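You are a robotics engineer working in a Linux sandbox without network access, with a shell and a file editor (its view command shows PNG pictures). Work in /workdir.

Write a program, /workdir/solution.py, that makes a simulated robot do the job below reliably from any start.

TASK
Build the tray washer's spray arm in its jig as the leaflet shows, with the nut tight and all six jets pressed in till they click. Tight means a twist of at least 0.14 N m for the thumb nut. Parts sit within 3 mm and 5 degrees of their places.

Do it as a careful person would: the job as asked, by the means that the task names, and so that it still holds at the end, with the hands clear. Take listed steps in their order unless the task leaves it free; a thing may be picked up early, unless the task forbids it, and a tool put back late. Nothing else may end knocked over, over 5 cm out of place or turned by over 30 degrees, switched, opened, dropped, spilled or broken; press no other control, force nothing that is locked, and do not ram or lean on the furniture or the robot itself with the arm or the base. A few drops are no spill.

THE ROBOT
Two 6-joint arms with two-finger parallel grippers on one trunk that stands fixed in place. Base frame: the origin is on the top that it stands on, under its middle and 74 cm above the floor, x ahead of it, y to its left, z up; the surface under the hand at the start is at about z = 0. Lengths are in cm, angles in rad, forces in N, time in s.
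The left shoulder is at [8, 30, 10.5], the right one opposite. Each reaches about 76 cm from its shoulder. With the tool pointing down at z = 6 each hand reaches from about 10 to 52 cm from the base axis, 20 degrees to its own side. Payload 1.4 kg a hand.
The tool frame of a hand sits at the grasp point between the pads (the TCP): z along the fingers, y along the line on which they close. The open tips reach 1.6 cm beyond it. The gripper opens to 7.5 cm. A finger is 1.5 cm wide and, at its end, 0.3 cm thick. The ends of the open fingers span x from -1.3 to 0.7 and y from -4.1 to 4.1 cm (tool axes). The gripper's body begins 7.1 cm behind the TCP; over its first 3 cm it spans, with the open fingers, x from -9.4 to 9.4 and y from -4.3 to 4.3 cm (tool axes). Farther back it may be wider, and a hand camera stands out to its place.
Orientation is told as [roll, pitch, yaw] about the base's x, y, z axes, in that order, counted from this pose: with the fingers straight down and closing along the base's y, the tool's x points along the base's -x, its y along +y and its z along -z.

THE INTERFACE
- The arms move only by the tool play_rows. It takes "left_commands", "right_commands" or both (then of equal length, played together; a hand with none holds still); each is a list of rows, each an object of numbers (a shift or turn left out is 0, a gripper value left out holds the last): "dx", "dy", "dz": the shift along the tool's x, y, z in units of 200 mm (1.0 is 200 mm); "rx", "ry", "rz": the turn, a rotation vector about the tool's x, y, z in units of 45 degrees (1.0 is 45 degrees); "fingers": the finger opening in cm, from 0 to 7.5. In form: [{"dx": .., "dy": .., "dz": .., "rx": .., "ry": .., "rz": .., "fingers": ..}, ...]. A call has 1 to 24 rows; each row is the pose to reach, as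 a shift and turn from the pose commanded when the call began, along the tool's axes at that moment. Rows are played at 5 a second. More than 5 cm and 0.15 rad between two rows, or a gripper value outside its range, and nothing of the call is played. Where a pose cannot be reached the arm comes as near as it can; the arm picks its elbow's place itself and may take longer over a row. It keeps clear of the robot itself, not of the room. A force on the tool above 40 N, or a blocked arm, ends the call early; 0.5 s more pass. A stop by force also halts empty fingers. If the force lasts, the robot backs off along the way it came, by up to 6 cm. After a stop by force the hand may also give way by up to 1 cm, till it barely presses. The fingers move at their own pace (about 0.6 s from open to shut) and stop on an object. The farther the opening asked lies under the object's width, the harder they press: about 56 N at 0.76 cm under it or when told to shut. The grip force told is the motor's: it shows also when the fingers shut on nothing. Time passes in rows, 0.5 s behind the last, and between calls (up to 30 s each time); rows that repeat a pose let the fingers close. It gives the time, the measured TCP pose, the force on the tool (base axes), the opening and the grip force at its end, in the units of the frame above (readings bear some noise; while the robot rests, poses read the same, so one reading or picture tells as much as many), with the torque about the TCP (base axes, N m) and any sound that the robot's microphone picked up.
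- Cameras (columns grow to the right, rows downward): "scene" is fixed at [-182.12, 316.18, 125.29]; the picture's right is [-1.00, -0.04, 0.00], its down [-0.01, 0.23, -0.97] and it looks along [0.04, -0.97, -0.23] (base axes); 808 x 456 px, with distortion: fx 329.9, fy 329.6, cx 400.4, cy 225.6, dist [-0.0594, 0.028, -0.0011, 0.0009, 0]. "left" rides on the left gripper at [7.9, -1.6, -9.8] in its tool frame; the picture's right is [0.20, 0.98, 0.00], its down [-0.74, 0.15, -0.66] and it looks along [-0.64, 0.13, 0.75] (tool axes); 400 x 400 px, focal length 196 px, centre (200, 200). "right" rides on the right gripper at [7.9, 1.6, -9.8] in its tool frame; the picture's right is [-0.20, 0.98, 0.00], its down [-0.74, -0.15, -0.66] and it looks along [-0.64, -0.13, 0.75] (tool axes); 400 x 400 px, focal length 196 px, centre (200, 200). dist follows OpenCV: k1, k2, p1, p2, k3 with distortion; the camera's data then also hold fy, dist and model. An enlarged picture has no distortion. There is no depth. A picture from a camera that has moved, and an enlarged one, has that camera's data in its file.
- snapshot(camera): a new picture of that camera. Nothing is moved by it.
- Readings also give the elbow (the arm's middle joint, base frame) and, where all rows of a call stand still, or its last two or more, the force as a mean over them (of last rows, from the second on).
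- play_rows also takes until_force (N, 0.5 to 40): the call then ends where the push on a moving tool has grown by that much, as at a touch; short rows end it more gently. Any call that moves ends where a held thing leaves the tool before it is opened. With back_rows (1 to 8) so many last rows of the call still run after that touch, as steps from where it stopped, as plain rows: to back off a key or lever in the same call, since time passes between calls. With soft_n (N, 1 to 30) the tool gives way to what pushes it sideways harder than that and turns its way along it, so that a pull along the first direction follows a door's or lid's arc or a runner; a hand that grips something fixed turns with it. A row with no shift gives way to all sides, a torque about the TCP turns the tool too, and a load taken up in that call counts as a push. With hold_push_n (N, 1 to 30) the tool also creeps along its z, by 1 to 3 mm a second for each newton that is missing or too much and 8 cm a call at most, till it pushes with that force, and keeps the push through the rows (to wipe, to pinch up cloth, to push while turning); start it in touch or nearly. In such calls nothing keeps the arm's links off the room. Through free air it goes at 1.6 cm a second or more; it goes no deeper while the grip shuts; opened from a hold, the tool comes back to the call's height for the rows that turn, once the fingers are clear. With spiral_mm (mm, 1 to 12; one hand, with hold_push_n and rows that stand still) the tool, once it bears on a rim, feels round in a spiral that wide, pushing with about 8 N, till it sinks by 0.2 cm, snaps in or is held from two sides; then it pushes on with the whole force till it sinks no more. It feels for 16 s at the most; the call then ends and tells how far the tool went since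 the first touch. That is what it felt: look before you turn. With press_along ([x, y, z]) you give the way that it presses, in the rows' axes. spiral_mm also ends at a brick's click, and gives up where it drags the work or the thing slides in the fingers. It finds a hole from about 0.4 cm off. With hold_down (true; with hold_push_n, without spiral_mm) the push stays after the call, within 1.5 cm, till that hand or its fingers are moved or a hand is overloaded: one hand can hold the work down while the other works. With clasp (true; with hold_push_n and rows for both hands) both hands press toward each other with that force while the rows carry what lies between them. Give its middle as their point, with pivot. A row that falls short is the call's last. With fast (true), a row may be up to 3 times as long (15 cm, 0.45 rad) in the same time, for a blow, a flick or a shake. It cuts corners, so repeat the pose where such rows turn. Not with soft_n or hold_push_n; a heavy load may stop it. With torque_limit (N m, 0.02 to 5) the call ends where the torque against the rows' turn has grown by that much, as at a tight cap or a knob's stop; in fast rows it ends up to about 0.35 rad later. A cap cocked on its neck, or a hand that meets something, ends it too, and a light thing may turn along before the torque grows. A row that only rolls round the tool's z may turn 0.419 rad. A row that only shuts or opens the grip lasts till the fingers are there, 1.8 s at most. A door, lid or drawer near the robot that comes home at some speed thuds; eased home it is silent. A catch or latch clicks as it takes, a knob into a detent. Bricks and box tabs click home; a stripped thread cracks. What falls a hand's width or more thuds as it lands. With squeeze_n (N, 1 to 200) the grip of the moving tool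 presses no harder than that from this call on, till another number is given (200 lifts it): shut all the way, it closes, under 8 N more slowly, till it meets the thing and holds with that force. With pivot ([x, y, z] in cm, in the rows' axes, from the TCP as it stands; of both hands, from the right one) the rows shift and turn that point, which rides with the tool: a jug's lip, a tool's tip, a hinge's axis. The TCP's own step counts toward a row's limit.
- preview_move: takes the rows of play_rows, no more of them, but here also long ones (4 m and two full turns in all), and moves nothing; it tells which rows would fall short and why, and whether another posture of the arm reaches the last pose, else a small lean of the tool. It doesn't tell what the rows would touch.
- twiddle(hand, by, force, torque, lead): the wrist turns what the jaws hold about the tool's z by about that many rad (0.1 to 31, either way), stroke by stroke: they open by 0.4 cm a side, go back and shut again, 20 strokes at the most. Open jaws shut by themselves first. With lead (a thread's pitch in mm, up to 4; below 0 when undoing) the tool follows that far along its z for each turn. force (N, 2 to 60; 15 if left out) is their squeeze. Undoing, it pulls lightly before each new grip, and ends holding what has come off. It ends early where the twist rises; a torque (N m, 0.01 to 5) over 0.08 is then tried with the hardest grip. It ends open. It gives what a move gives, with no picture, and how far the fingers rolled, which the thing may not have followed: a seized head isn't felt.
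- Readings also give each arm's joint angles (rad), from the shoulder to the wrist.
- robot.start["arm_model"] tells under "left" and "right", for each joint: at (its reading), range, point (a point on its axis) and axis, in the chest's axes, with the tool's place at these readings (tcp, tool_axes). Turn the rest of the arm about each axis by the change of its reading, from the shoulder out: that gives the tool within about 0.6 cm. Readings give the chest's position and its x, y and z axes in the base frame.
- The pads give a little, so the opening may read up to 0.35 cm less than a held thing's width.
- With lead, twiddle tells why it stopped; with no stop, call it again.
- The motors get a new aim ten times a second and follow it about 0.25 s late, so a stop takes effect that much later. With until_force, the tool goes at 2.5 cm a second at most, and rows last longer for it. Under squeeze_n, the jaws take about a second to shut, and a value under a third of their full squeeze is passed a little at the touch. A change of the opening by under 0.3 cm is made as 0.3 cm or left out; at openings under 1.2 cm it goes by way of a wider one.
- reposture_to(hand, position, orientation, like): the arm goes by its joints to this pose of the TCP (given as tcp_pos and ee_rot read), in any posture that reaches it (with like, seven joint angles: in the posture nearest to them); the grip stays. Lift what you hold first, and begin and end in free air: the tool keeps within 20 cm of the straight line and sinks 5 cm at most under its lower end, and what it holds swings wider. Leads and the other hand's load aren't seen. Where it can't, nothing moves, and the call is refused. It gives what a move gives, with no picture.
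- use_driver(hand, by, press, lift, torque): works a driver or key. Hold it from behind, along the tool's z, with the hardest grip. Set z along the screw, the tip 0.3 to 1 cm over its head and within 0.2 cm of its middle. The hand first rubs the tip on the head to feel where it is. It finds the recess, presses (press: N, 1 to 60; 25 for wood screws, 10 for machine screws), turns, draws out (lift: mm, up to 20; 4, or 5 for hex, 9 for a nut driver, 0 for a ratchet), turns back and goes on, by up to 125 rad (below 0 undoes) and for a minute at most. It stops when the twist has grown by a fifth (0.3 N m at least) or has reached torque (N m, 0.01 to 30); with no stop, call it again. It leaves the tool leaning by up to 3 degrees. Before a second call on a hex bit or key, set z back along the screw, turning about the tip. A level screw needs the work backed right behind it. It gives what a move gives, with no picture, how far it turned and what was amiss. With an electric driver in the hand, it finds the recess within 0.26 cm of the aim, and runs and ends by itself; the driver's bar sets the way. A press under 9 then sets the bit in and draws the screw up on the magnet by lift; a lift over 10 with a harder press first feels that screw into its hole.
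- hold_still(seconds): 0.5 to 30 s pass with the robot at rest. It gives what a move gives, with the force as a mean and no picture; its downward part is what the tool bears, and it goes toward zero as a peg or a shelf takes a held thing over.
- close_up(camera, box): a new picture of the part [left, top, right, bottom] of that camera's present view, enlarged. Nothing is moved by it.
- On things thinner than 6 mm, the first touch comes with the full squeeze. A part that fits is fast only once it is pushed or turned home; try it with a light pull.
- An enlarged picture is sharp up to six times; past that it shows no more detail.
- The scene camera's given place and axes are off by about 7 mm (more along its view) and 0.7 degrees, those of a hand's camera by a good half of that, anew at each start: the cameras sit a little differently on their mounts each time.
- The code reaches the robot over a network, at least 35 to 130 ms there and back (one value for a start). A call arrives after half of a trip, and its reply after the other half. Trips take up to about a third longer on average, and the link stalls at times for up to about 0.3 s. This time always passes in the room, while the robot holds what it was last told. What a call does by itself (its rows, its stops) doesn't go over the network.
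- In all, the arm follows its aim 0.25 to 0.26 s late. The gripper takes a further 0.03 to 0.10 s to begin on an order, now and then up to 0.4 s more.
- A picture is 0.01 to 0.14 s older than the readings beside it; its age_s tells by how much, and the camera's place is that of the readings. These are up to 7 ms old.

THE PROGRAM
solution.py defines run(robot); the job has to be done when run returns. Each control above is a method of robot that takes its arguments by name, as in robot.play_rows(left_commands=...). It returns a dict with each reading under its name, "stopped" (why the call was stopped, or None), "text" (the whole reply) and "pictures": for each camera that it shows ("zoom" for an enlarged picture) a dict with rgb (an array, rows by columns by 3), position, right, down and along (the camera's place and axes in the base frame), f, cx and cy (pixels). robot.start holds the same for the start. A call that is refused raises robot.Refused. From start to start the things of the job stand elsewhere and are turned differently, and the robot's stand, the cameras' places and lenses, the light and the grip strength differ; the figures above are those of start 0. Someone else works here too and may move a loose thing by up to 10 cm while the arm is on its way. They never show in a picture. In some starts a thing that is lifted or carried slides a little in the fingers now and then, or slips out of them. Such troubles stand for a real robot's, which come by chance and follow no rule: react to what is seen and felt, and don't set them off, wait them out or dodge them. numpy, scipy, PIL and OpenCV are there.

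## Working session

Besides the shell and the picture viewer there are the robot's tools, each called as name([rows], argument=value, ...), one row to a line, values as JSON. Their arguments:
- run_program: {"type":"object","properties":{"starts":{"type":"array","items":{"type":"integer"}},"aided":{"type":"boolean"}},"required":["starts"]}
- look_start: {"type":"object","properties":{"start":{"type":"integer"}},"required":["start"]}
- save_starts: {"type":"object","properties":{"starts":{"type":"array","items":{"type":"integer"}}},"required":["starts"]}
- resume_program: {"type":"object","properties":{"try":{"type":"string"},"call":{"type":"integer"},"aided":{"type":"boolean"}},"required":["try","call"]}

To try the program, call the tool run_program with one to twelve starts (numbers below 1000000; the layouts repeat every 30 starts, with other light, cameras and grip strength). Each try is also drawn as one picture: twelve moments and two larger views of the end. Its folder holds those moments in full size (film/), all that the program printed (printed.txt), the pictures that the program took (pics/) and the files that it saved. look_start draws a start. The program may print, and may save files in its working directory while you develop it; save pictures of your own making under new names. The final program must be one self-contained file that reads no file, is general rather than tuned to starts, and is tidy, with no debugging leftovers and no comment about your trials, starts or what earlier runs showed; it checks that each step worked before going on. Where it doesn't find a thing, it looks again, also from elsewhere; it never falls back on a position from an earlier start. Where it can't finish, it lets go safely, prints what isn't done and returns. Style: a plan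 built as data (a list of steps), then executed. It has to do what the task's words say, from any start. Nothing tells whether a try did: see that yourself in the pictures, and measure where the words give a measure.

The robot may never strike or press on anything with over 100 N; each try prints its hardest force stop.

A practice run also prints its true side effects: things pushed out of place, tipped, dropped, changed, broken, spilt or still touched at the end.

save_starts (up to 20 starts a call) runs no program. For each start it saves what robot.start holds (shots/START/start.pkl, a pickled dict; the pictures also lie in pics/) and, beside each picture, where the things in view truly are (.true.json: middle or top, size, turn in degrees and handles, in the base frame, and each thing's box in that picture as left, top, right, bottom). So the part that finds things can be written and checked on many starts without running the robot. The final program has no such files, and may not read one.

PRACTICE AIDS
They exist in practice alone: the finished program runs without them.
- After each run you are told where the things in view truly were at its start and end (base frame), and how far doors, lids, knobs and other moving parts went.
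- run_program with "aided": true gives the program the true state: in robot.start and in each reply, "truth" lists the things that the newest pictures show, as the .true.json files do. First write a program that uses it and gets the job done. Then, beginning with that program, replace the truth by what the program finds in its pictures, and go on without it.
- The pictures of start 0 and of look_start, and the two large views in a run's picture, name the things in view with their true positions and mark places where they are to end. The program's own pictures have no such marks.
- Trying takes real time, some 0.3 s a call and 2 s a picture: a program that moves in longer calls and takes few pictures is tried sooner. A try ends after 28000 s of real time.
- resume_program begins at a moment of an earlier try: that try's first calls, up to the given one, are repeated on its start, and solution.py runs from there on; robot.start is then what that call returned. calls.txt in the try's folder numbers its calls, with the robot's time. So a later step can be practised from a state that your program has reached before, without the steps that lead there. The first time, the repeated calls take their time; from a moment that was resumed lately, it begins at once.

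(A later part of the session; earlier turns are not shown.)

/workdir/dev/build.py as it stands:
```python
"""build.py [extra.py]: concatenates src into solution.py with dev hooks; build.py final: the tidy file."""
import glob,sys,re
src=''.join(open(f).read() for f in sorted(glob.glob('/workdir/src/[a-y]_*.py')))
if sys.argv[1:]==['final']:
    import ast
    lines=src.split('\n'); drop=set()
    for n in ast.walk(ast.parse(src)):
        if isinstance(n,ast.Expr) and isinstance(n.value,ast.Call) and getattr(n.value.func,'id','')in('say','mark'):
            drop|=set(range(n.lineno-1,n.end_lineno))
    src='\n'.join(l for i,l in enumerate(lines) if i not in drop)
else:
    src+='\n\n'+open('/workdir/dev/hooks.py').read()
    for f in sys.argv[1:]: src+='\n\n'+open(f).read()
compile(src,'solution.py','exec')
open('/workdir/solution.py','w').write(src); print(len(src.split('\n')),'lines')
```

```bash
cd /workdir && cat dev/hooks.py | head -80; grep -n "^20[6-9] \|^21[0-1] " runs/053_start213/replies.txt | cut -c1-900; grep -n "^20[7-9] \|^21[0-1] " runs/053_start213/log.txt | cut -c1-300 | head -30
```

```text
import os,pickle,time,sys,traceback
np.set_printoptions(precision=2,suppress=True,linewidth=220)
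_D=dict(calls=0,clock=0.0,fits=0,t0=time.time())
def say(*a):
    with open('log.txt','a') as f: print('%d'%_D['calls'],*[('%.2f'%x if isinstance(x,float) else x) for x in a],file=f)
_call=Body.call
def _logged(self,control,**kw):
    _D['calls']+=1
    r=_call(self,control,**kw); _D['clock']=r.get('clock',_D['clock'])
    if r.get('stopped') or 'heard' in r['text']: say('REPLY',r.get('stopped'),[l for l in r['text'].split('\n') if l.startswith('heard')])
    if r.get('truth'):
        _D['truth']=r['truth']
        with open('truth.txt','a') as f: print(_D['calls'],[[v for k,v in t.items() if k!='size'] for t in r['truth']],file=f)
    for h in ('left','right'):
        if h+'_commands' in kw:
            with open('moves.pkl','ab') as f: pickle.dump((_D['calls'],h,kw[h+'_commands'][-1],{k:r.get(k) for k in [h+'_'+x for x in ('tcp_pos','ee_rot','force','ft_torque','joint angles')]+['stopped']},len(kw)),f)
    with open('replies.txt','a') as f: print(_D['calls'],control,{k:(len(v) if 'commands' in k else v) for k,v in kw.items()},r['text'].replace('\n',' | '),file=f)
    return r
Body.call=_logged
def _draw(p,items):
    im=(255*(p.rgb/255.)**.75).astype(np.uint8)
    for S,T,bl,col in items:
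        for u in Edges(p,S,None,T,bl).pixels: cv2.circle(im,tuple(np.round(u).astype(int)),1 if p.f>300 else 0,col,-1)
    return im
_fit=Scene.fit
def _shown(self,picture,thing):
    f=_fit(self,picture,thing)
    if _D.get('live') and f.expected>=30:
        T=self.relation(picture,thing)[0](); d=six(inv(T)@f.pose)
        say('   fit',thing.kind,'q %.2f ev %.0f/%.0f strain %.1f'%(f.quality,f.evidence,f.expected,getattr(f,'strain',-1)),np.r_[thing.pose[:3,:3]@d[:3],np.degrees(thing.pose[:3,:3]@d[3:])])
        os.makedirs('fits',exist_ok=True)
        if not hasattr(picture,'items'): picture.items=[]; picture.no=_D['calls']
        picture.items.append((thing.shape,f.pose,self.blockers(picture,thing.shape,T,[thing]),(0,255,0) if f.quality>.5 else (255,0,255)))
        cv2.imwrite('fits/%04d.jpg'%picture.no,_draw(picture,picture.items)[:,:,::-1])
    return f
Scene.fit=_shown
class _P(pickle.Pickler):
    def persistent_id(s,o):
        if isinstance(o,Shape): return next((k for k in SHAPES if SHAPES[k] is o),None)
        if o is _D['robot']: return 'robot'
        if isinstance(o,type) and o.__name__ in globals() and globals()[o.__name__] is o and o.__module__.startswith('<'): return 'class:'+o.__name__
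class _U(pickle.Unpickler):
    def find_class(s,m,n): return globals()[n] if m=='__main__' else pickle.Unpickler.find_class(s,m,n)
    def persistent_load(s,k): return _D.get('robot') if k=='robot' else globals()[k[6:]] if k.startswith('class:') else SHAPES[k]
def mark(name,step=None):
    if step: name='STEP %d %s'%(len(PLAN)-_D.get('plan',len(PLAN))+name,step.words)
    say('MARK',name,'clock %.0f real %.0f'%(_D['clock'],time.time()-_D['t0']),'cpu %.0f'%time.process_time())
    os.makedirs('state',exist_ok=True); B=_D['body']
    for a in B.arms: a.view.levels={}; a.view.__dict__.pop('items',None)
    with open('state/%d.pkl'%_D['calls'],'wb') as f: _P(f).dump(B)
def restore(robot,run,call):
    _D.update(robot=robot,calls=call,live=True)
    B=_D['body']=_U(open('/workdir/runs/%s/state/%d.pkl'%(run,call),'rb')).load(); return B
_init=Body.__init__
def _keep(self,robot):
    _D.update(robot=robot,body=self); _init(self,robot)
Body.__init__=_keep
_survey=Body.first_survey
def _survey2(self):
    _D['live']=False; _survey(self); _D['live']=True
Body.first_survey=_survey2
def resume(robot,run,call,step):
    B=restore(robot,run,call); _D['plan']=len(PLAN)-step; execute(B,PLAN[step:])
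206:206 snapshot {'camera': 'left'} taken
207:207 close_up {'camera': 'left', 'box': [167, 89, 248, 170]} 4.94 times; it has an f, cx and cy of its own
208:208 play_rows {'left_commands': 22} clock: 275.6 | left_tcp_pos: [28.51, 9.58, 29.81] | left_ee_rot: [-0.799, -0.424, 1.014] | left_force: [0.3, -2.5, 3.4] | left_ft_torque: [0.04, 0.02, 0.06] | left_finger_gap: 5.4 | left_finger_force: 0.1 | left_joint angles: [0.89, -0.382, 0.0, 1.669, 1.112, 2.101, 1.511] | left_elbow: [1.1, 36.12, 35.0] | right_tcp_pos: [19.17, -44.76, 14.73] | right_ee_rot: [-0.012, 0.01, -0.846] | right_force: [0.0, 0.3, 0.4] | right_ft_torque: [0.02, 0.0, 0.03] | right_finger_gap: 2.51 | right_finger_force: 0.0 | right_joint angles: [-0.834, -0.103, 0.0, 1.836, 1.419, 1.583, 0.012] | right_elbow: [5.51, -29.5, 36.79] | left joints allow a turn about the tool's z of: [3.84, -0.524] | chest position: [-0.01, -0.01, 10.5] | chest axes: [[1.0, 0.0, 0.0], [0.0, 1.0, 0.0], [0.0, 0.0, 1.0]]
209:209 play_rows {'left_commands': 22} clock: 278.5 | left_tcp_pos: [11.78, 13.12, 52.13] | left_ee_rot: [-1.616, -0.049, 0.595] | left_force: [0.3, -0.8, -0.2] | left_ft_torque: [0.04, 0.02, -0.02] | left_finger_gap: 5.4 | left_finger_force: 0.1 | left_joint angles: [1.368, -0.826, 0.0, 1.503, 0.845, 1.96, 1.504] | left_elbow: [2.49, 47.12, 28.41] | left hand out of reach, approached as far as the arm can: row 11 (row 11: the arm can't take that pose from this posture; short by 2.9 cm and 0.087 rad) | right_tcp_pos: [19.16, -44.77, 14.73] | right_ee_rot: [-0.012, 0.011, -0.848] | right_force: [-0.1, 0.9, 0.3] | right_ft_torque: [0.02, -0.04, -0.01] | right_finger_gap: 2.51 | right_finger_force: 0.1 | right_joint angles: [-0.834, -0.103, 0.0, 1.836, 1.419, 1.583, 0.012] | right_elbow: [5.51, -29.5, 36.79] | left joints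 allow a turn about the tool's z of: [2.618, -0.698] | chest position
210:211 play_rows {'left_commands': 22} clock: 286.5 | left_tcp_pos: [36.06, 13.37, 19.74] | left_ee_rot: [-0.372, -1.042, 0.892] | left_force: [-1.1, -0.5, 1.7] | left_ft_torque: [-0.03, 0.05, 0.0] | left_finger_gap: 6.0 | left_finger_force: 0.1 | left_joint angles: [0.864, -0.073, 0.0, 1.833, 0.963, 2.601, 1.304] | left_elbow: [6.08, 29.9, 36.8] | right_tcp_pos: [19.17, -44.76, 14.73] | right_ee_rot: [-0.012, 0.01, -0.846] | right_force: [-0.5, 0.0, 0.1] | right_ft_torque: [0.0, -0.01, 0.03] | right_finger_gap: 2.51 | right_finger_force: 0.0 | right_joint angles: [-0.834, -0.103, 0.0, 1.836, 1.419, 1.583, 0.012] | right_elbow: [5.51, -29.5, 36.79] | left joints allow a turn about the tool's z of: [3.491, -0.698] | chest position: [-0.01, -0.01, 10.5] | chest axes: [[1.0, 0.0, 0.0], [0.0, 1.0, 0.0], [0.0, 0.0, 1.0]]
190:207 #    ['ring0 0.91 0', 'ring1 0.30 75', 'ring1 0.14 255']
191:207    fit ring q 0.91 ev 1530/1675 strain 2.0 [-0.02 -0.12  0.07  0.08 -0.16 11.86]
192:207    fit ring q 0.91 ev 1531/1589 strain 0.3 [ 0.04  0.02 -0.33  0.11 -0.17  0.32]
193:207    fit ring q 0.91 ev 1529/1573 strain 3.9 [ 0.2   0.36 -1.33  0.1  -0.16 -0.43]
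194:207 # plan ring 0 [12.7   2.81  0.6 ] home 0.06 direct 0.06
195:207 # route 9.10 30 3 [3.41 2.27]
196:210 # TROUBLE put the bearing ring over the axle Refused('row 1 steps farther than a row can; nothing moved')
197:210 # seats [0.06] [0]
198:210 # route 6.80 17 3 [5.   3.04]
199:210 # route 7.00 17 3 [5.   3.04]
```

```bash
cd /workdir && python dev/build.py final && python dev/lint.py && wc solution.py && sed -n 1,345p solution.py
```

```text
2527 lines
[]
  2526  15272 128525 solution.py
"""Builds the tray washer's spray arm in its jig, in the order of the leaflet.

The arms' readings are off by some degrees, so nothing is done by the readings alone: models of
the parts are fitted to the hand cameras' pictures, and one Kalman filter estimates the poses of
the things together with the errors of both arms.  Lengths are in cm, angles in rad.
"""
import collections
import functools
import itertools

import cv2
import numpy as np
from scipy.spatial import ConvexHull

# ------------------------------------------------------------------------------------------------
# Poses (4 x 4 matrices) and shapes
# ------------------------------------------------------------------------------------------------

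X, Y, Z = np.eye(3)
PI = np.pi
inv = np.linalg.inv
norm = np.linalg.norm


def pose(position=(0, 0, 0), rotation=np.eye(3)):
    T = np.eye(4)
    T[:3, :3], T[:3, 3] = rotation, position
    return T


def shift(x=0.0, y=0.0, z=0.0):
    return pose((x, y, z))


def turn(vector):
    return pose(rotation=cv2.Rodrigues(np.asarray(vector, float))[0])


def nudge(six):
    """The pose with this shift and this rotation vector."""
    return pose(six[:3], turn(six[3:])[:3, :3])


def six(T):
    """Shift and rotation vector of a pose."""
    R = T[:3, :3]
    sine = np.array([R[2, 1] - R[1, 2], R[0, 2] - R[2, 0], R[1, 0] - R[0, 1]]) / 2
    if np.trace(R) > 2.99:
        return np.r_[T[:3, 3], sine * (1 + sine @ sine / 6)]
    return np.r_[T[:3, 3], cv2.Rodrigues(R)[0].ravel()]


def between(A, B, part):
    return A @ nudge(part * six(inv(A) @ B))


def carry(T, points):
    """Points taken along by a pose, or by each of a row of poses."""
    origin = T[:3, 3] if T.ndim == 2 else T[:, None, :3, 3]
    return np.asarray(points) @ T[..., :3, :3].swapaxes(-1, -2) + origin


def unit(v):
    return v / np.maximum(norm(v, axis=-1, keepdims=True), 1e-12)


def squared(matrix):
    """The rotation nearest to a matrix."""
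    u, _, v = np.linalg.svd(matrix)
    return u @ v


def ramp(value, low, high):
    return np.clip((value - low) / (high - low), 0, 1)


def swing(a, b):
    """The least turn that takes direction a to direction b."""
    axis = np.cross(a, b)
    if norm(axis) < 1e-9:
        axis = np.cross(a, X + 0.3 * Y + 0.1 * Z)
    return turn(unit(axis) * np.arctan2(norm(np.cross(a, b)), np.dot(a, b)))


def circle(radius, x=0.0, y=0.0, z=0.0, corners=32):
    a = np.arange(corners) * 2 * PI / corners
    return np.c_[x + radius * np.cos(a), y + radius * np.sin(a), np.full(corners, z)]


def lathe(*profile, corners=32):
    """A round body about z, from (radius, height) pairs."""
    return np.array([circle(r, z=z, corners=corners) for r, z in profile])


def stack(*sections):
    """A body of rectangular sections (x0, x1, y0, y1, z)."""
    return np.array([[(x0, y0, z), (x1, y0, z), (x1, y1, z), (x0, y1, z)]
                     for x0, x1, y0, y1, z in sections], float)


def block(length, width, z0, z1, x=0.0):
    return stack(*[(x - length / 2, x + length / 2, -width / 2, width / 2, z) for z in (z0, z1)])


class Shape:
    """A rigid thing: convex solids, and points along its edges with the two faces that meet there.

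    bodies are arrays of sections; rims are (outline, outward direction) of dark openings, and
    holes (outline, depth) of those in a thin wall on top; visible tells the points at which an edge
    stands out in pictures.  A crease shows where the cosine between its faces is under blunt; on a
    shiny thing it shows at any slant.  glancing bounds the slopes of view at which a face is too
    narrow to tell its two edges apart."""

    PLAIN, RIM, LIP, SUNK = range(4)    # sorts of edge; the last two bound the dark in a hole

    def __init__(self, bodies, rims=(), holes=(), step=0.15, visible=lambda x, y, z: True,
                 blunt=0.85, shiny=False, glancing=(0, 0)):
        self.solids, self.shiny, self.glancing, edges = [], shiny, glancing, []
        for body in bodies:
            edges += self._edges(body)
            slabs = [np.vstack(pair) for pair in zip(body, body[1:])]
            self.solids += [s for s in slabs if np.linalg.svd(s - s.mean(0))[1][2] > 1e-6]
        for outline, out in rims:
            out = np.tile(np.asarray(out, float), (len(outline), 1))
            edges.append((outline, np.roll(outline, -1, 0), out, out, np.full(len(outline), self.RIM)))
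        for outline, depth in holes:
            ahead, up = np.roll(outline, -1, 0), np.tile(Z, (len(outline), 1))
            wall = unit(2 * outline.mean(0) - outline - ahead)
            edges.append((outline, ahead, up, wall, np.full(len(outline), self.LIP)))
            edges.append((outline - depth * Z, ahead - depth * Z, wall, -up,
                          np.full(len(outline), self.SUNK)))
        a, b, left, right, sort = (np.concatenate(column) for column in zip(*edges))
        count = np.ceil(norm(b - a, axis=1) / step - 0.01).astype(int)
        which = np.repeat(np.arange(len(a)), count)
        part = np.concatenate([(np.arange(n) + 0.5) / n for n in count if n])
        self.points = a[which] + part[:, None] * (b - a)[which]
        self.tangents = unit(b - a)[which]
        self.lengths = norm(b - a, axis=1)[which] / count[which]
        self.left, self.right, self.sort = left[which], right[which], sort[which]
        self.sharp = np.where(self.sort == self.PLAIN, np.sum(self.left * self.right, axis=1) < blunt,
                              self.sort == self.RIM)
        self.outward = unit(self.left + self.right)
        self.visible = visible(*self.points.T)
        planes = [np.unique(ConvexHull(s).equations.round(7), axis=0) for s in self.solids]
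        self.planes = np.vstack(planes)
        self.first = np.cumsum([0] + [len(p) for p in planes[:-1]])
        self.corners = np.vstack(self.solids)
        self.middle = (self.corners.min(0) + self.corners.max(0)) / 2
        self.half = self.corners.max(0) - self.middle
        self.radius = norm(self.corners - self.middle, axis=1).max()

    @staticmethod
    def _edges(body):
        ends = [np.tile(section.mean(0), (1, len(section), 1)) for section in body[[0, -1]]]
        here = np.concatenate([ends[0], body, ends[1]])
        ahead = np.roll(here, -1, 1)
        faces = np.cross(ahead[1:] - here[:-1], here[1:] - ahead[:-1])
        if np.sum(faces * (here[1:] + ahead[:-1])) < 0:
            return Shape._edges(body[:, ::-1])
        faces = unit(faces)
        around = here[1:-1], ahead[1:-1], faces[1:], faces[:-1]
        along = here[1:-2], here[2:-1], np.roll(faces, 1, 1)[1:-1], faces[1:-1]
        return [tuple(part.reshape(-1, 3) for part in edge) + (np.full(edge[0].size // 3, Shape.PLAIN),)
                for edge in (around, along)]

    def distance(self, points):
        """How far points lie outside the shape, at the least; below 0 inside."""
        heights = points @ self.planes[:, :3].T + self.planes[:, 3]
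        return np.maximum.reduceat(heights, self.first, axis=1).min(1)

    def hides(self, points, eye, margin):
        """Which points the shape, grown by a margin, hides from the eye."""
        a = points @ self.planes[:, :3].T + self.planes[:, 3] - margin
        b = self.planes[:, :3] @ eye + self.planes[:, 3] - margin
        t = a / np.where(a == b, 1e-12, a - b)
        enter = np.maximum.reduceat(np.where(a > 0, np.where(b > 0, 2, t), 0), self.first, axis=1)
        leave = np.minimum.reduceat(np.where((a <= 0) & (b > 0), t, 1), self.first, axis=1)
        return (enter < leave).any(1)

    def seen_from(self, eye):
        """The edge points that show from the eye, and which of them lie on an outline."""
        ray = unit(eye - self.points)
        left, right = np.sum(ray * self.left, axis=1), np.sum(ray * self.right, axis=1)
        outline = (left > 0) != (right > 0)
        low, high = np.minimum(left, right), np.maximum(left, right)
        crease = self.sharp & (low > (0 if self.shiny else 0.15))
        clear = (self.sort < self.LIP) | (ray[:, 2] > 0.35)
        clear &= ~self.sharp | (low <= self.glancing[0] * high) | (low >= self.glancing[1] * high)
        index = np.flatnonzero((outline | crease) & self.visible & clear)
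        index = index[(self.sort[index] == self.SUNK) | ~self.hides(self.points[index], eye, -0.02)]
        return index, outline[index]


# ------------------------------------------------------------------------------------------------
# The things of the job and the gripper
# ------------------------------------------------------------------------------------------------

LYING = turn(Y * PI / 2)            # takes a body about z to one about x
PLATE, SEAT, TUBE_SIDE, TUBE_END = 1.2, 3.8, 2.6, 18.0
HOLES = {"blue jet": (-10.5, -5.5, 5.5, 10.5), "red jet": (-16.2, 16.2)}
JETS = {"blue jet": dict(tip=0.3, stem=0.44, length=0.9, radius=0.955, body=1.3, cap=0.56),
        "red jet": dict(tip=0.435, stem=0.575, length=1.8, radius=1.1, body=1.3, cap=0.69)}
JET_HEIGHT = 1.8                    # from a jet's shoulder to its top
PLUG, HEAD = 3.3, 1.5               # lengths of a stopper's two parts
TIP = 1.35                          # the fingers' ends on the tool's z
PAD = np.array([-0.05, 0, TIP - 0.55])          # the point of the pads that a grasp aims with


def jet_shape(tip, stem, length, radius, body, cap):
    return Shape([lathe((tip, -length), (stem, 0.19 - length), (stem, 0), (radius, 0),
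                        (radius, body), (cap, JET_HEIGHT), corners=24)],
                 [(circle(0.21, z=JET_HEIGHT, corners=12), Z)], blunt=0.75)


def stopper_shape():
    sections = [(0.905, 1.27, -HEAD), (0.905, 1.27, 0), (0.94, 0.955, 0), (0.94, 0.955, PLUG - 0.3),
                (0.79, 0.78, PLUG)]
    body = stack(*[(-h, h, -w, w, z) for h, w, z in sections])
    return Shape([carry(LYING, body)], [(circle(0.66, x=1.88, z=up * 0.94), up * Z) for up in (1, -1)])


def tube_shape(upright=True):
    half = TUBE_SIDE / 2
    holes = [(0, 0.85)] + [(x, JETS[k]["stem"] + 0.035) for k in HOLES for x in HOLES[k]]
    holes = [(circle(r, x=x, z=TUBE_SIDE, corners=24), 0.3) for x, r in holes if upright]
    bore = block(1.98, 1.98, 0, 1)[0]
    rims = [(carry(shift(end * TUBE_END, 0, half) @ LYING, bore), end * X) for end in (-1, 1)]
    return Shape([block(2 * TUBE_END, TUBE_SIDE, 0, TUBE_SIDE)], rims, holes, step=0.25,
                 visible=lambda x, y, z: z > (0.2 if upright else -1), shiny=True, glancing=(-0.06, 0.17))


def axle_shape(lowest):
    shaft = lathe((0.8, 1.34), (0.8, 5.0), (0.645, 5.3), (0.395, 5.3), (0.395, 6.62), (0.295, 6.8),
                  corners=24)
    return Shape([block(3.54, 3.54, 0, 1.34), shaft], visible=lambda x, y, z: z > lowest, shiny=True)


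def jig_shape():
    wall = stack((1.86, 2.45, -1.845, 1.845, PLATE), (1.86, 2.45, -1.845, 1.845, 1.81),
                 (2.11, 2.45, -1.845, 1.845, 2.19))
    seat = stack((12.8, 13.97, -1.37, 1.37, PLATE), (12.8, 13.97, -1.37, 1.37, SEAT - 0.02))
    ear = stack((12.8, 13.97, 1.37, 2.05, PLATE), (12.8, 13.97, 1.37, 2.05, 4.71),
                (12.8, 13.97, 1.775, 2.05, 5.31))
    end = [seat, ear, ear * [1, -1, 1], block(2.28, 2.35, 0, 0.42, x=15.95)]
    bodies = [block(29.61, 7.87, 0, PLATE)] + [carry(turn(Z * k * PI / 2), wall) for k in range(4)]
    bodies += [carry(turn(Z * k * PI), body) for k in range(2) for body in end]
    return Shape(bodies, step=0.25, visible=lambda x, y, z: z > 0.2)


# Sections of a finger: way back from its end, x of both edges, y of the pad at both, thickness.
FINGER = np.array([(0.0, 0.7, -0.52, 0, 0, 0.285), (2.725, 0.71, -2.83, 0.04, 0.07, 0.77),
                   (5.1, 0.75, -4.97, 0.1, 0.235, 1.73), (7.04, 0.88, -9.3, 0.35, 0.67, 2.4),
                   (8.05, 0.88, -9.3, 0.35, 0.67, 2.4)])


@functools.lru_cache(maxsize=64)
def gripper_shape(gap):
    """Both fingers at an opening."""
    finger = np.array([[(far, pad_far, -back), (near, pad, -back), (near, outer, -back),
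                        (far, outer, -back)] for back, near, far, pad, pad_far, outer in FINGER])
    finger += [0, gap / 2, TIP]
    return Shape([finger, finger * [1, -1, 1]], step=0.25, visible=lambda x, y, z: z > -6.3)


def gripper_points(camera):
    """Points on the shut gripper, the way each moves as it opens, and the spare room it needs."""
    finger = []
    for back in (0, 0.35, 0.8, 1.3, 2, 2.7, 3.5, 4.3, 5.1, 6, 7):
        near, far, pad, _, outer = (np.interp(back, FINGER[:, 0], column) for column in FINGER.T[1:])
        finger += [(x, y, TIP - back) for x in np.linspace(far, near, 3 + int(back))
                   for y in (pad, outer)]
    finger = np.array(finger)
    palm = [(x, y, z) for x in np.linspace(-9.4, 1.3, 7) for y in np.linspace(-5.6, 5.6, 7)
            for z in (-6.6, -10.0) if z > -7 or abs(y) > 5 or abs(x + 4.05) > 5]
    lens = carry(camera, list(itertools.product((-1.4, 0, 1.4), (-1.4, 0, 1.4), (-2.2, 0.3))))
    rest = np.vstack([palm, circle(4, -4.4, 0, -13, 12), lens])
    points = np.vstack([finger, finger * [1, -1, 1], rest])
    opening = np.repeat([Y / 2, -Y / 2, 0 * Y], [len(finger), len(finger), len(rest)], axis=0)
    return points, opening, 0.03 * (TIP - points[:, 2])


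PALM = Shape([stack((-9.4, 1.3, -5.6, 5.6, -11.0), (-9.4, 1.3, -5.6, 5.6, -6.6))], step=1.0)
SITE = Shape([block(43, 8.6, -1, 9)], step=4.0)     # the room that the work in the jig takes

SHAPES = {
    "jig": jig_shape(),
    "tube": tube_shape(),
    "axle": axle_shape(0.2),
    "ring": Shape([lathe((1.64, 0), (1.7, 0.06), (1.7, 1.14), (1.64, 1.2))],
                  [(circle(0.85, z=1.2), Z)]),
    "nut": Shape([lathe((0.87, 0), (0.87, 0.53), (1.52, 0.53), (1.52, 1.52), (1.45, 1.6))],
                 [(circle(0.437, z=1.6, corners=16), Z)]),
    "stopper": stopper_shape(),
    "holder": Shape([block(15.2, 10, 0, 2.4)], step=0.4),
    "leaflet": Shape([stack((-9.65, 9.65, -21, 21, 0), (5.3, 5.9, -21, 21, 26.5))], step=1.0,
                     visible=lambda x, y, z: x < -9.5 + 0.565 * z),
    "pole": Shape([lathe((5.8, 0), (5.8, 4.5), corners=16), lathe((4.5, 4.5), (4.5, 45), corners=8)],
                  step=1.0),
    "foot": Shape([block(7.6, 20.4, 0, 2.1), lathe((4.6, 2.1), (4.6, 15), corners=8)], step=1.0),
    "guard": Shape([block(4.2, 18, -2, 4.8), lathe((4.5, -2), (4.5, 15.5), corners=12) + 0.5 * X],
                   step=4.0),       # round a foot: the robot does not let a hand in there
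    **{kind: jet_shape(**size) for kind, size in JETS.items()},
}
ROLLED_TUBE = tube_shape(upright=False)
FITTED = {"axle": axle_shape(1.4)}  # shapes of which less shows once they are in their seat
COLOURS = {"axle": "yellow", "stopper": "yellow", "blue jet": "blue", "red jet": "red",
           "ring": "white", "nut": "black"}
HUES = ("red", "blue", "yellow")    # the colours that stand out against everything
COUNTS = {"axle": 1, "ring": 1, "nut": 1, "stopper": 2, "blue jet": 4, "red jet": 2}
ROUND = ("ring", "nut", *JETS)      # the same at any turn about their z


def toppled(kind, rotation):
    """The pose of a thing that lies on the table, turned so, with its middle over the origin."""
    x, y, _ = carry(rotation, SHAPES[kind].middle)
    return shift(-x, -y, -carry(rotation, SHAPES[kind].corners)[:, 2].min()) @ rotation


# The ways in which a thing can lie: first the usual one, then those that a fall may leave it in.
RESTS = {kind: [np.eye(4)] for kind in SHAPES}
RESTS["stopper"] = [shift(z=0.94)]
RESTS.update({kind: [shift(-0.6, 0, size["radius"]) @ LYING] for kind, size in JETS.items()})
for _kind, _turns in {
        "axle": [turn(Y * 1.83), turn(Y * 1.35)], "ring": [LYING], "nut": [LYING, turn(Y * PI)],
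        "stopper": [turn(Y * 0.1) @ turn(X * PI / 2), inv(LYING)],
        "tube": [turn(X * PI / 2), turn(-X * PI / 2), turn(X * PI)],
        **{kind: [turn(Y * PI), turn(Y * 2.245)] for kind in JETS}}.items():
    RESTS[_kind] += [toppled(_kind, rotation) for rotation in _turns]


def spot_at(x, y, yaw, z=0.0):
    return shift(x, y, z) @ turn(Z * yaw)


def off_rest(kind, place):
    """The least turn that makes a thing lie in its usual way."""
    up, usual = place[2, :3], RESTS[kind][0][2, :3]
    if kind in ROUND:
        return abs(np.arccos(np.clip(up[2], -1, 1)) - np.arccos(usual[2]))
    return np.arccos(np.clip(up @ usual, -1, 1))


# ------------------------------------------------------------------------------------------------
# Kinematics and estimation
# ------------------------------------------------------------------------------------------------
```

```bash
cd /workdir && cat src/h_handling.py
```

```text
# ------------------------------------------------------------------------------------------------
# Handling the parts
# ------------------------------------------------------------------------------------------------

FULL_GRIP = 200                     # lifts the limit on the squeeze
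GENTLE_GRIP = 6
EMPTY = 0.5                         # an opening at which the fingers hold nothing
# The push that tells a hole from its rim, and the hardest push of each try at a firm fit.  The red
# jets' holes lie beyond the jig's rests, where a hard push would tip the tube.
PROBE = {"stopper": 18, "blue jet": 23, "red jet": 12}
PUSHES = {"stopper": (33, 35, 37, 37, 37), "blue jet": (33, 36, 38), "red jet": (23, 26, 30)}
ROCKING = (0.06, -0.06, 0.11, -0.11, 0)     # tilts that free a stopper which has cocked in the tube
HOPS = np.vstack([np.zeros(3), circle(0.22, corners=6), circle(0.42, corners=9)])
FLEX = 0.04                         # how far the readings run ahead of the pads, per newton
TWIST = 0.33                        # the nut's 0.14 N m, the wrist's friction, and a reserve


class Hands(Body):
    """What the robot can do with a single part."""

    def look(self, arm, thing, least=0.5):
        """Measures a thing in an enlarged picture; tells whether it is where it was expected."""
        picture = self.snap(arm) if thing.kind == "tube" else self.zoom(arm, thing.corners)
        return self.scene.measure(picture, thing, least,
                                  lambda: thing.stir(SLID if thing.hand else NUDGED))

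    def inspect(self, thing):
        """Takes a close look at how a loose thing lies; if it may have toppled, from two sides."""
        scene, kind, pictures = self.scene, thing.kind, []
        for _ in range(2):
            arm, tool = self.planner.viewpoint(thing, [picture.camera[:3, 3] for picture in pictures])
            if arm is None:
                scene.things.remove(thing)
                raise Trouble(f"no hand can look at the {thing.kind}")
            self.travel(arm, tool, 6.0)
            whole = self.snap(arm)
            scene.review([whole], but=thing)
            if thing.kind == "tube":
                pictures.insert(0, whole)
                quality = scene.identify_tube(pictures, thing)
            else:
                pictures.insert(0, self.zoom(arm, thing.corners, 1.8))
                quality = scene.identify(pictures, thing)
            if quality < 0.4 or quality > 0.8 and thing.rest == 0 and thing.kind not in scene.fallen:
                break
        if quality <= 0.5:
            thing.kind = kind
            scene.things.remove(thing)
            scene.blame_neighbour(thing, 1.5)
            raise Trouble(f"the {kind} is not where it seemed to be")
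        thing.inspected = True

    def pick(self, arm, thing, grasp):
        """Takes a thing from where it lies and lifts it."""
        def over(height):
            return shift(z=height) @ thing.pose @ grasp.tool

        thing.inspected = False
        thing.tried.append((arm, grasp.tool))
        self.travel(arm, over(LIFT), self.planner.opening(arm, thing, grasp))
        arm.way_out = arm.joints
        if not self.look(arm, thing):
            raise Trouble(f"the {thing.kind} does not lie as expected")
        self.glide(arm, over(LIFT), 0.3)
        for height, within in ((1.6, 0.15), (0, 0.08)):
            if self.glide(arm, over(height), within, rounds=4, until_force=20):
                raise Trouble("the fingers have met something")
            self.look(arm, thing)
        self.glide(arm, over(0), 0.1, rounds=2)
        say("# at grasp", six(inv(over(0)) @ arm.pose))
        if norm((over(0) - arm.pose)[:3, 3]) > 0.6:
            raise Trouble(f"the hand does not get to the {thing.kind}")
        self.grip(arm, thing, grasp)
        taken = arm.pose
        self.withdraw(arm, LIFT * Z)
        if arm.gap < EMPTY or grasp.square and not self.has_hold(arm, thing):
            self.set_down(arm, thing, taken, taken @ inv(grasp.tool))
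            raise Trouble(f"the {thing.kind} has slipped in the fingers")

    def grip(self, arm, thing, grasp):
        """Shuts the fingers, which centres the thing between them; gently, where it may shoot out."""
        if not grasp.square:
            self.set_fingers(arm, 0, squeeze_n=GENTLE_GRIP)
        self.set_fingers(arm, 0, squeeze_n=FULL_GRIP)
        if arm.gap < EMPTY:
            raise Trouble(f"the fingers have missed the {thing.kind}")
        width = arm.gap + 0.12
        thing.pass_to(arm)
        say("# grip", thing.kind, arm.gap, grasp.width, six(thing.value @ grasp.tool))
        thing.grasp = grasp._replace(width=width, square=grasp.square and abs(width - grasp.width) < 0.35)
        if thing.grasp.square:
            thing.stir((0.04, 0.6, 0.04, 0.08, 0.03, 0.4))
            self.scene.belief.absorb(
                lambda: six(thing.value @ grasp.tool)[1::2] / (0.03, 0.015, 0.015), [thing])

    def has_hold(self, arm, thing):
        """Finds out how a thing sits in the fingers; tells whether it is still square in them."""
        thing.stir(0.06 * SLID)
        if not (thing.grasp.square and abs(arm.gap + 0.12 - thing.grasp.width) < 0.35
                and self.look(arm, thing)):
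            thing.grasp = thing.grasp._replace(square=False)
        return thing.grasp.square

    def withdraw(self, arm, way):
        self.glide(arm, pose(way) @ arm.pose, 0.5, rounds=2)
        arm.way_out = None

    def let_go(self, arm, thing):
        """Opens the fingers a little."""
        self.ease(arm)
        thing.pass_to(None)
        self.set_fingers(arm, max(thing.grasp.width, arm.gap) + 0.8)

    def touch(self, arm, tool, direction, end, steered):
        """Moves in short steps along a line of poses, tool(way left), till the way left is down to
        an end or the tool bears on something.  Beyond steered it lets itself be led aside.  Gives
        the way left."""
        def left():
            return (tool(0) - arm.pose)[:3, 3] @ direction

        friction, lag = 1.0, 0.0
        while left() > end + 0.03 and lag < 1.7:
            before = left()
            step = min(before - end + 0.08, 0.3 if before > steered - 0.6 else 0.6)
            target = tool(before - step)
            if before < steered:
                target[:3, 3] = arm.pose[:3, 3] + step * direction
            stopped = self.step_to(arm, target)
            moved, push = before - left(), -arm.force @ direction
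            lag = max(lag + step - moved, 0)
            say("#  touch left %.2f lag %.2f" % (left(), lag), six(inv(tool(left())) @ arm.pose),
                arm.force)
            if stopped or (moved < step / 2 and push > friction + 4):
                break
            if moved > step / 2:
                friction = np.clip(push, 1, 4)
        return left()

    def push(self, arm, tool, direction, hardest):
        """Pushes on along a line of poses, harder and harder, till the part snaps in or has slid
        to its end; a stopper that sticks on its way is rocked.  Gives the way left."""
        def left():
            return (tool(0) - arm.pose)[:3, 3] @ direction

        force, sliding, tilt = max(-arm.force @ direction, 5), np.inf, 0.0
        snaps, tilts = self.load(arm).kind in JETS, itertools.cycle(ROCKING)
        while force < hardest + 1 and "snap" not in self.heard:
            before = left()
            if before < -0.4 - FLEX * force or (before < 0 and force > sliding + 7 and not snaps):
                break
            posture = arm.joints_for(tool(before - 0.15) @ turn(Y * tilt))
            stopped = self.bear(arm, posture + arm.chain.lead(posture, force * direction))
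            say("#  push %.0f left %.2f" % (force, left()), tilt, six(inv(tool(left())) @ arm.pose),
                arm.force, self.heard)
            if stopped:
                break
            if before - left() > 0.25:
                sliding = force
            else:
                force += 2
                if force > 21 and before > 0.2 and not snaps:
                    tilt = next(tilts)
        self.ease(arm)
        say("# eased %.2f" % left(), arm.force)
        return -np.inf if "snap" in self.heard else left()

    def lay_down(self, arm, thing, spot):
        """Carries a held thing to a spot on the table and lays it down."""
        tool = spot @ thing.grasp.laid
        self.travel(arm, shift(z=LIFT) @ tool)
        self.set_down(arm, thing, tool, tool @ inv(thing.grasp.tool))
        thing.inspected = (thing.kind not in self.scene.fallen and off_rest(thing.kind, thing.pose) < 0.1
                           and self.look(arm, thing, 0.7))
        thing.in_the_way, thing.tried = False, []

    def set_down(self, arm, thing, tool, place):
        """Lowers the tool toward a pose till the held thing bears, lets go, draws out a finger that
        lies under it, and rises again."""
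        def over(height):
            return shift(z=height) @ tool

        arm.way_out = arm.joints
        if arm.gap < EMPTY:
            raise Trouble(f"the {thing.kind} has slipped out of the fingers")
        if thing.grasp.square:
            sag = -carry(tool @ thing.value, thing.shape.corners)[:, 2].min()
            self.glide(arm, over(0.7 + max(sag, 0)), 0.2, rounds=2)
        self.touch(arm, over, -Z, -0.4, 0.3)
        self.let_go(arm, thing)
        thing.put(place, (0.4, 0.4, 0.03, 0.01, 0.01, 0.1))
        if abs(tool[2, 1]) > 0.5:
            self.glide(arm, arm.pose @ shift(z=-2.5), 0.5, rounds=2)
        self.withdraw(arm, LIFT * Z)

    def sight(self, arm, thing, seat, reach=2.2, slack=None):
        """Measures a part and its seat in one picture; tells whether both were there."""
        reach = max(reach, 0.7 * thing.shape.radius)
        spots = [seat.pose(0, before)[:3, 3] + seat.base.pose[:3, :3] @ side
                 for before in (0, seat.mouth) for side in (reach * X, -reach * X, 2.2 * Y, -2.2 * Y)]
        picture = self.zoom(arm, np.vstack(spots + [thing.pose[:3, 3]]), 0.3)
        others = self.scene.every("jig") + seat.things + self.scene.fitted("nut", "stopper", *JETS)
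        found = [self.scene.measure(picture, other, slack=slack if other is seat.base else None)
                 for other in dict.fromkeys(others) if other is not thing]
        slack = functools.partial(thing.stir, SLID) if thing.hand else None
        return self.scene.measure(picture, thing, slack=slack) and any(found)

    def approach(self, arm, thing, seat, tool):
        """Carries a held part to its seat; a jet stops first where it does not hide its hole."""
        stops = [tool(seat.clear + 1.3)]
        if thing.kind in JETS:
            back = unit((stops[0] @ arm.mount.value)[:3, 1] * (1, 1, 0))
            aside = np.array([pose(way * back + 1.3 * Z) @ stops[0] for way in (3.0, 2.0)])
            stops = [*aside[np.isfinite(self.planner.rate(arm, aside, arm.gap, Z, [thing]))], *stops]
        self.travel(arm, stops[0])
        arm.way_out = arm.joints
        if not self.has_hold(arm, thing):
            raise Trouble(f"the {thing.kind} has slipped in the fingers")
        self.scene.settle()
        self.scene.review([self.snap(arm)])
        if len(stops) > 1:
            self.sight(arm, thing, seat, 4.0, arm.stray)
            self.glide(arm, tool(seat.clear + 1.3), 0.2, rounds=2)
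            arm.way_out = arm.joints

    def line_up(self, arm, thing, seat, tool):
        """Brings a held part in line with its seat, just short of it."""
        for before in (0.9, 0.6, 0.4, 0.3, 0.3, 0.3):
            thing.stir(0.06 * SLID)
            wide = before > 0.5 or seat.mouth < seat.clear
            if not self.sight(arm, thing, seat, 6.2 if wide else 2.2) and before < 0.5:
                raise Trouble(f"the {thing.kind} and its seat do not show")
            miss = norm(np.cross((tool(0) - arm.pose)[:3, 3], seat.direction))
            say("# miss", miss)
            if before < 0.35 and miss < 0.07:
                break
            self.glide(arm, tool(seat.clear + before), 0.05, rounds=2)
        mark("aimed")

    def enter(self, arm, thing, seat, tool):
        """Starts a part into its seat; where it meets the rim, it tries a little to each side.
        Gives the line of poses that has led in, and the way left."""
        def line(before):
            return pose(aside) @ tool(before)

        direction = seat.direction
        entered = min(seat.stop + max((seat.mouth - seat.stop) / 5, 0.25), seat.mouth - 0.3)
        self.heard, left = "", seat.clear
        for aside in carry(swing(Z, direction), HOPS if thing.setbacks else HOPS[:7]):
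            if aside.any():
                say("# hop", aside)
                self.glide(arm, line(left + 0.45), 0.05, rounds=3)
            left = self.touch(arm, line, direction, seat.stop - 0.4, seat.mouth - 0.1)
            if seat.firm:
                tries = min(thing.setbacks, 2)
                pushed = self.push(arm, line, direction, PUSHES[thing.kind][tries] if left < entered
                                   else PROBE[thing.kind] * (1 + 0.25 * tries))
                if pushed < left - 0.25:
                    return line, pushed
                if pushed < seat.mouth - 0.75:
                    raise Trouble(f"the {thing.kind} is wedged in its seat")
            elif left < entered:
                return line, left
            self.ease(arm)
        raise Trouble(f"the {thing.kind} does not go in")

    def hangs_back(self, arm, thing, seat):
        """Whether a picture shows that a part has given way in the fingers instead of going in."""
        thing.stir(SLID)
        return self.sight(arm, thing, seat) and seat.way_left(thing) > seat.mouth - 0.15

    def insert(self, arm, thing, seat, angle):
        """Brings a held part home into its seat, lets it go and checks how it sits."""
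        def tool(before):
            return seat.pose(angle, before) @ inv(thing.value)

        thing.angle = angle
        self.approach(arm, thing, seat, tool)
        self.line_up(arm, thing, seat, tool)
        line, left = self.enter(arm, thing, seat, tool)
        pushes = PUSHES.get(thing.kind, (0,))
        for number, hardest in enumerate(pushes):
            if number:
                arm.way_out, line = arm.joints, tool
                self.glide(arm, thing.pose @ thing.grasp.tool, 0.1, until_force=20)
                self.grip(arm, thing, thing.grasp)
            if seat.firm and (left > 0 or thing.kind in JETS):
                left = self.push(arm, line, seat.direction, hardest)
                if left > seat.mouth - 1.2 and self.hangs_back(arm, thing, seat):
                    raise Trouble(f"the {thing.kind} is stuck before its seat")
            self.let_go(arm, thing)
            self.withdraw(arm, 2.5 * Z)
            left = self.check_seat(arm, thing, seat, max(left, 0) if seat.firm else seat.stop)
            home = "snap" in self.heard if thing.kind in JETS else left < seat.limit
            if home or left > seat.mouth:
                break
        if not home and not (seat.firm and left < seat.mouth - 0.25):
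            thing.stir(ROUGHLY)
            raise Trouble(f"the {thing.kind} does not sit as it should")
        if not home:
            self.unsure.append(thing.kind)
        thing.seat = seat

    def check_seat(self, arm, thing, seat, guess):
        """Measures how far before its end a part is in its seat; inf if it does not show there."""
        self.scene.settle()
        thing.shape = FITTED.get(thing.kind, thing.shape)
        for retry in (False, True):
            if retry:
                self.glide(arm, shift(z=1.5) @ arm.pose, 0.5, rounds=1)
            self.scene.belief.recast(thing, lambda: seat.pose(thing.angle, guess), seat.things)
            thing.loosen(np.r_[np.where(seat.way, 0.2 + retry, 0.05), 0.01, 0.01,
                               0.03 / thing.shape.radius])
            if self.sight(arm, thing, seat) and seat.way_left(thing) > -1.0:
                say("# seated", six(inv(seat.pose(thing.angle)) @ thing.pose))
                return seat.way_left(thing)
        return np.inf

    def screw(self, nut):
        """Turns the nut down its thread, stroke by stroke, till it is tight."""
        seat, hold = nut.seat, grasps("nut")[0].tool
        arm, turns = self.planner.stroke(nut, hold)
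        left = seat.way_left(nut)
        if len(turns) < 6:
            raise Trouble("no hand can turn the nut")

        def tool(angle, above=0.0):
            return seat.pose(angle, max(left, 0) + above) @ hold

        def sweep(angles, **options):
            return self.play(arm, arm.joints_for(np.array([tool(a) for a in angles])), **options)

        self.travel(arm, tool(turns[0], 2.5), 4.4)
        arm.way_out = arm.joints
        for _ in range(int(70 / (turns[0] - turns[-1]))):
            left = self.check_seat(arm, nut, seat, left)
            if left > 1.2:
                raise Trouble("the nut is not on its thread")
            self.glide(arm, tool(turns[0]), 0.1, rounds=3)
            self.set_fingers(arm, 0, squeeze_n=36)
            if left > 0.35:
                self.step_to(arm, shift(z=-0.45) @ arm.pose)
            stopped = sweep(turns[1:], torque_limit=0.2)
            angle = turns[np.argmin([norm(tool(a) - arm.pose) for a in turns])]
            say("# stroke", left, stopped, angle - turns[0], arm.torque, arm.force)
            tight = bool(stopped) and self.twist(arm, seat, angle - turns[-1])
            self.set_fingers(arm, 4.4, squeeze_n=FULL_GRIP)
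            if tight:
                self.withdraw(arm, 2.5 * Z)
                return min(left, self.check_seat(arm, nut, seat, 0)) < 0.3
            sweep(turns[turns >= angle][::-1])
            self.glide(arm, tool(turns[0]), 0.15, rounds=2)
        raise Trouble("the nut does not get tight")

    def twist(self, arm, seat, most):
        """Turns the nut on in small steps; tells whether it takes the twist for tight."""
        self.set_fingers(arm, 0, squeeze_n=FULL_GRIP)
        axis = seat.pose(0)
        for _ in range(min(int(most / 0.04) + 3, 16)):
            say("#  twist", arm.torque)
            if arm.torque[2] > TWIST:
                return True
            self.step_to(arm, axis @ turn(-Z * 0.04) @ inv(axis) @ arm.pose)
        return False
```

```bash
cd /workdir && cat src/i_job.py
```

```text
# ------------------------------------------------------------------------------------------------
# The job
# ------------------------------------------------------------------------------------------------

class Fitter(Hands):
    """The steps of the job.  Each makes one attempt and tells whether the step is done."""

    def __init__(self, robot):
        super().__init__(robot)
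        self.target, self.fumbles = None, 0

    def find_things(self):
        def known():
            return all(map(self.scene.one, PATTERNS)) and not self.scene.missing()

        if self.scene.table is None:
            self.first_survey()
        else:
            self.survey(known)
        return known() or (self.surveys > 0 and all(map(self.scene.one, ("jig", "tube"))))

    def clear_jig(self):
        """Lays aside the parts that lie where the arm is to be built, or against other parts."""
        def leans(thing):
            if not thing.inspected:
                return scene.neighbour(thing, 1.0)
            return thing.corners[:, 2].min() > 0.6 or thing.kind in JETS and scene.neighbour(thing, 0.2)

        scene = self.scene
        return not self.make_room(None, lambda thing: scene.off_site(thing) < 0 or leans(thing))

    def fit(self, kind):
        """Puts one part of a kind into its seat."""
        if self.make_room(kind, lambda thing: thing.kind != kind and self.scene.off_site(thing) < -0.5):
            return False
        parts = [thing for thing in self.scene.every(kind) if thing.seat is None]
        if not parts:
            self.search(kind)
            return False
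        thing = self.target = min(parts, key=lambda part: (
            not part.hand, part.setbacks, part is not self.target, not part.inspected))
        seats = self.planner.first_seats(thing, seats_for(self.scene, kind))
        if not thing.hand and not thing.inspected:
            self.inspect(thing)
        if thing.kind != kind or not (thing.hand or self.take(thing, seats)):
            return False
        cost, seat, angle = self.planner.best_seat(thing.hand, thing, seats)
        if np.isinf(cost):
            self.fumbles = 2
            raise Trouble(f"the {kind} cannot be fitted as it is held")
        self.insert(thing.hand, thing, seat, angle)
        return True

    def tighten(self, kind):
        self.target = self.scene.one(kind)
        if not self.screw(self.target):
            raise Trouble(f"the {kind} jams above its seat")
        return True

    def rest(self):
        self.free_hands()
        for arm in self.arms:
            self.park(arm)
        return True

    def take(self, thing, seats):
        """Picks a thing up.  Tells whether it is held for one of the seats; else it has been laid
        where it can be taken better."""
        move = self.planner.plan(thing, seats)
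        if move.arm is None:
            self.scene.blame_neighbour(thing, 3.0)
            raise Trouble(f"no hand can take the {thing.kind}")
        self.fumbles = 0
        self.pick(move.arm, thing, move.grasp)
        if move.spot is not None:
            self.lay_down(move.arm, thing, move.spot)
        return move.spot is None

    def make_room(self, wanted, bars):
        """Works on what comes before fitting a wanted kind: finding a part that was lost, and laying
        aside those that bar the work or another part.  Tells whether there was anything to do."""
        things = [thing for thing in self.scene.loose()
                  if (thing.in_the_way or bars(thing)) and thing.setbacks < 4]
        if self.free_hands(None if things else wanted):
            return True
        if self.target and self.target not in self.scene.things:
            self.search(self.target.kind)
            return True
        if things:
            thing = self.target = max(things, key=lambda t: (t.in_the_way, t.inspected, t.middle[2]))
            if thing.inspected:
                self.take(thing, ())
            else:
                self.inspect(thing)
        return bool(things)

    def free_hands(self, wanted=None):
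        """Lays down what the hands hold, unless it is of the wanted kind and held well; tells
        whether there was anything."""
        held = [thing for thing in self.scene.things if thing.hand
                and not (thing.kind == wanted and thing.grasp.square and self.fumbles < 2)]
        for thing in held:
            seats = seats_for(self.scene, wanted) if thing.kind == wanted else ()
            move = self.planner.detour(thing, [(0, thing.hand, thing.grasp)],
                                       self.planner.homeward(thing, seats))
            if move.arm is None:
                raise Trouble(f"there is no place for the {thing.kind}")
            self.lay_down(thing.hand, thing, move.spot)
        return bool(held)

    def search(self, kind):
        """Looks for a part: round the place where one was lost, among the things of its colour,
        and all over the table."""
        def found():
            return len(self.scene.every(kind)) >= wanted

        wanted = min(len(self.scene.every(kind)) + 1, COUNTS.get(kind, 1))
        lost, self.target = self.target, None
        if lost and lost not in self.scene.things:
            arm, tool = self.planner.viewpoint(lost, distances=(15, 19))
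            if arm:
                self.travel(arm, tool, 7.5)
                self.scene.review([self.snap(arm)])
        for thing in self.scene.loose():
            if not (found() or thing.inspected) and COLOURS.get(thing.kind) == COLOURS.get(kind):
                self.inspect(thing)
        if not found():
            self.survey(found)

    def recover(self):
        """Takes the hands clear after a failed attempt, and notes what they have lost."""
        self.fumbles += 1
        if self.target:
            self.target.setbacks += 1
            self.scene.fallen.add(self.target.kind)
        for arm in self.arms:
            thing = self.load(arm)
            if arm.way_out is not None and thing:
                self.ease(arm)
            if thing and arm.gap < EMPTY:
                thing.pass_to(None)
                thing.put(spot_at(*thing.middle[:2], 0) @ RESTS[thing.kind][0], ROUGHLY)
                self.scene.things.remove(thing)
            elif not thing and arm.grip > 5:
                self.set_fingers(arm, arm.gap + 1.0, squeeze_n=FULL_GRIP)
            if arm.way_out is not None:
                way_out, arm.way_out = arm.way_out, None
                self.glide(arm, arm.pose_at(way_out), 0.5, rounds=3)


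Step = collections.namedtuple("Step", "words action arguments attempts")

PLAN = [
    Step("find the jig and the parts", Fitter.find_things, (), 4),
    Step("clear the jig", Fitter.clear_jig, (), 40),
    Step("set the axle into the jig's pocket", Fitter.fit, ("axle",), 16),
    Step("put the bearing ring over the axle", Fitter.fit, ("ring",), 16),
    Step("lay the spray tube over the axle", Fitter.fit, ("tube",), 16),
    Step("put the thumb nut on", Fitter.fit, ("nut",), 16),
    Step("tighten the thumb nut", Fitter.tighten, ("nut",), 4),
    *[Step("push an end stopper in", Fitter.fit, ("stopper",), 16)] * COUNTS["stopper"],
    *[Step("press a blue jet in", Fitter.fit, ("blue jet",), 16)] * COUNTS["blue jet"],
    *[Step("press a red jet in", Fitter.fit, ("red jet",), 16)] * COUNTS["red jet"],
    Step("take the hands clear", Fitter.rest, (), 3),
]


def carry_out(fitter, step):
    """Makes attempts at a step; gives None when it is done, else the last trouble."""
    trouble, shaken = "it took too many attempts", False
    for _ in range(step.attempts):
        try:
            if shaken:
                shaken = False
                fitter.recover()
            if step.action(fitter, *step.arguments):
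                return None
        except (Trouble, fitter.robot.Refused, ArithmeticError, ValueError, cv2.error) as error:
            say("# TROUBLE", step.words, repr(error))
            trouble, shaken = str(error), True
    return trouble


def run(robot):
    execute(Fitter(robot), PLAN)


def execute(fitter, plan):
    for number, step in enumerate(plan):
        mark(number, step)
        trouble = carry_out(fitter, step)
        if trouble:
            print(f"Stopped, as {trouble}. Not done:", "; ".join(left.words for left in plan[number:]))
            carry_out(fitter, Step("back off", lambda fitter: fitter.recover() or True, (), 2))
            carry_out(fitter, PLAN[-1])
            return
    for kind in fitter.unsure:
        print(f"A {kind} is in its hole, but it may not be all the way home.")
    print("All parts are fitted." if fitter.unsure else "The spray arm is built.")
```

```bash
cd /workdir && grep -n "say(\|mark(\|truth\|open(" solution.py; cp solution.py dev/final_v10.py
```

```text
(no output)
```

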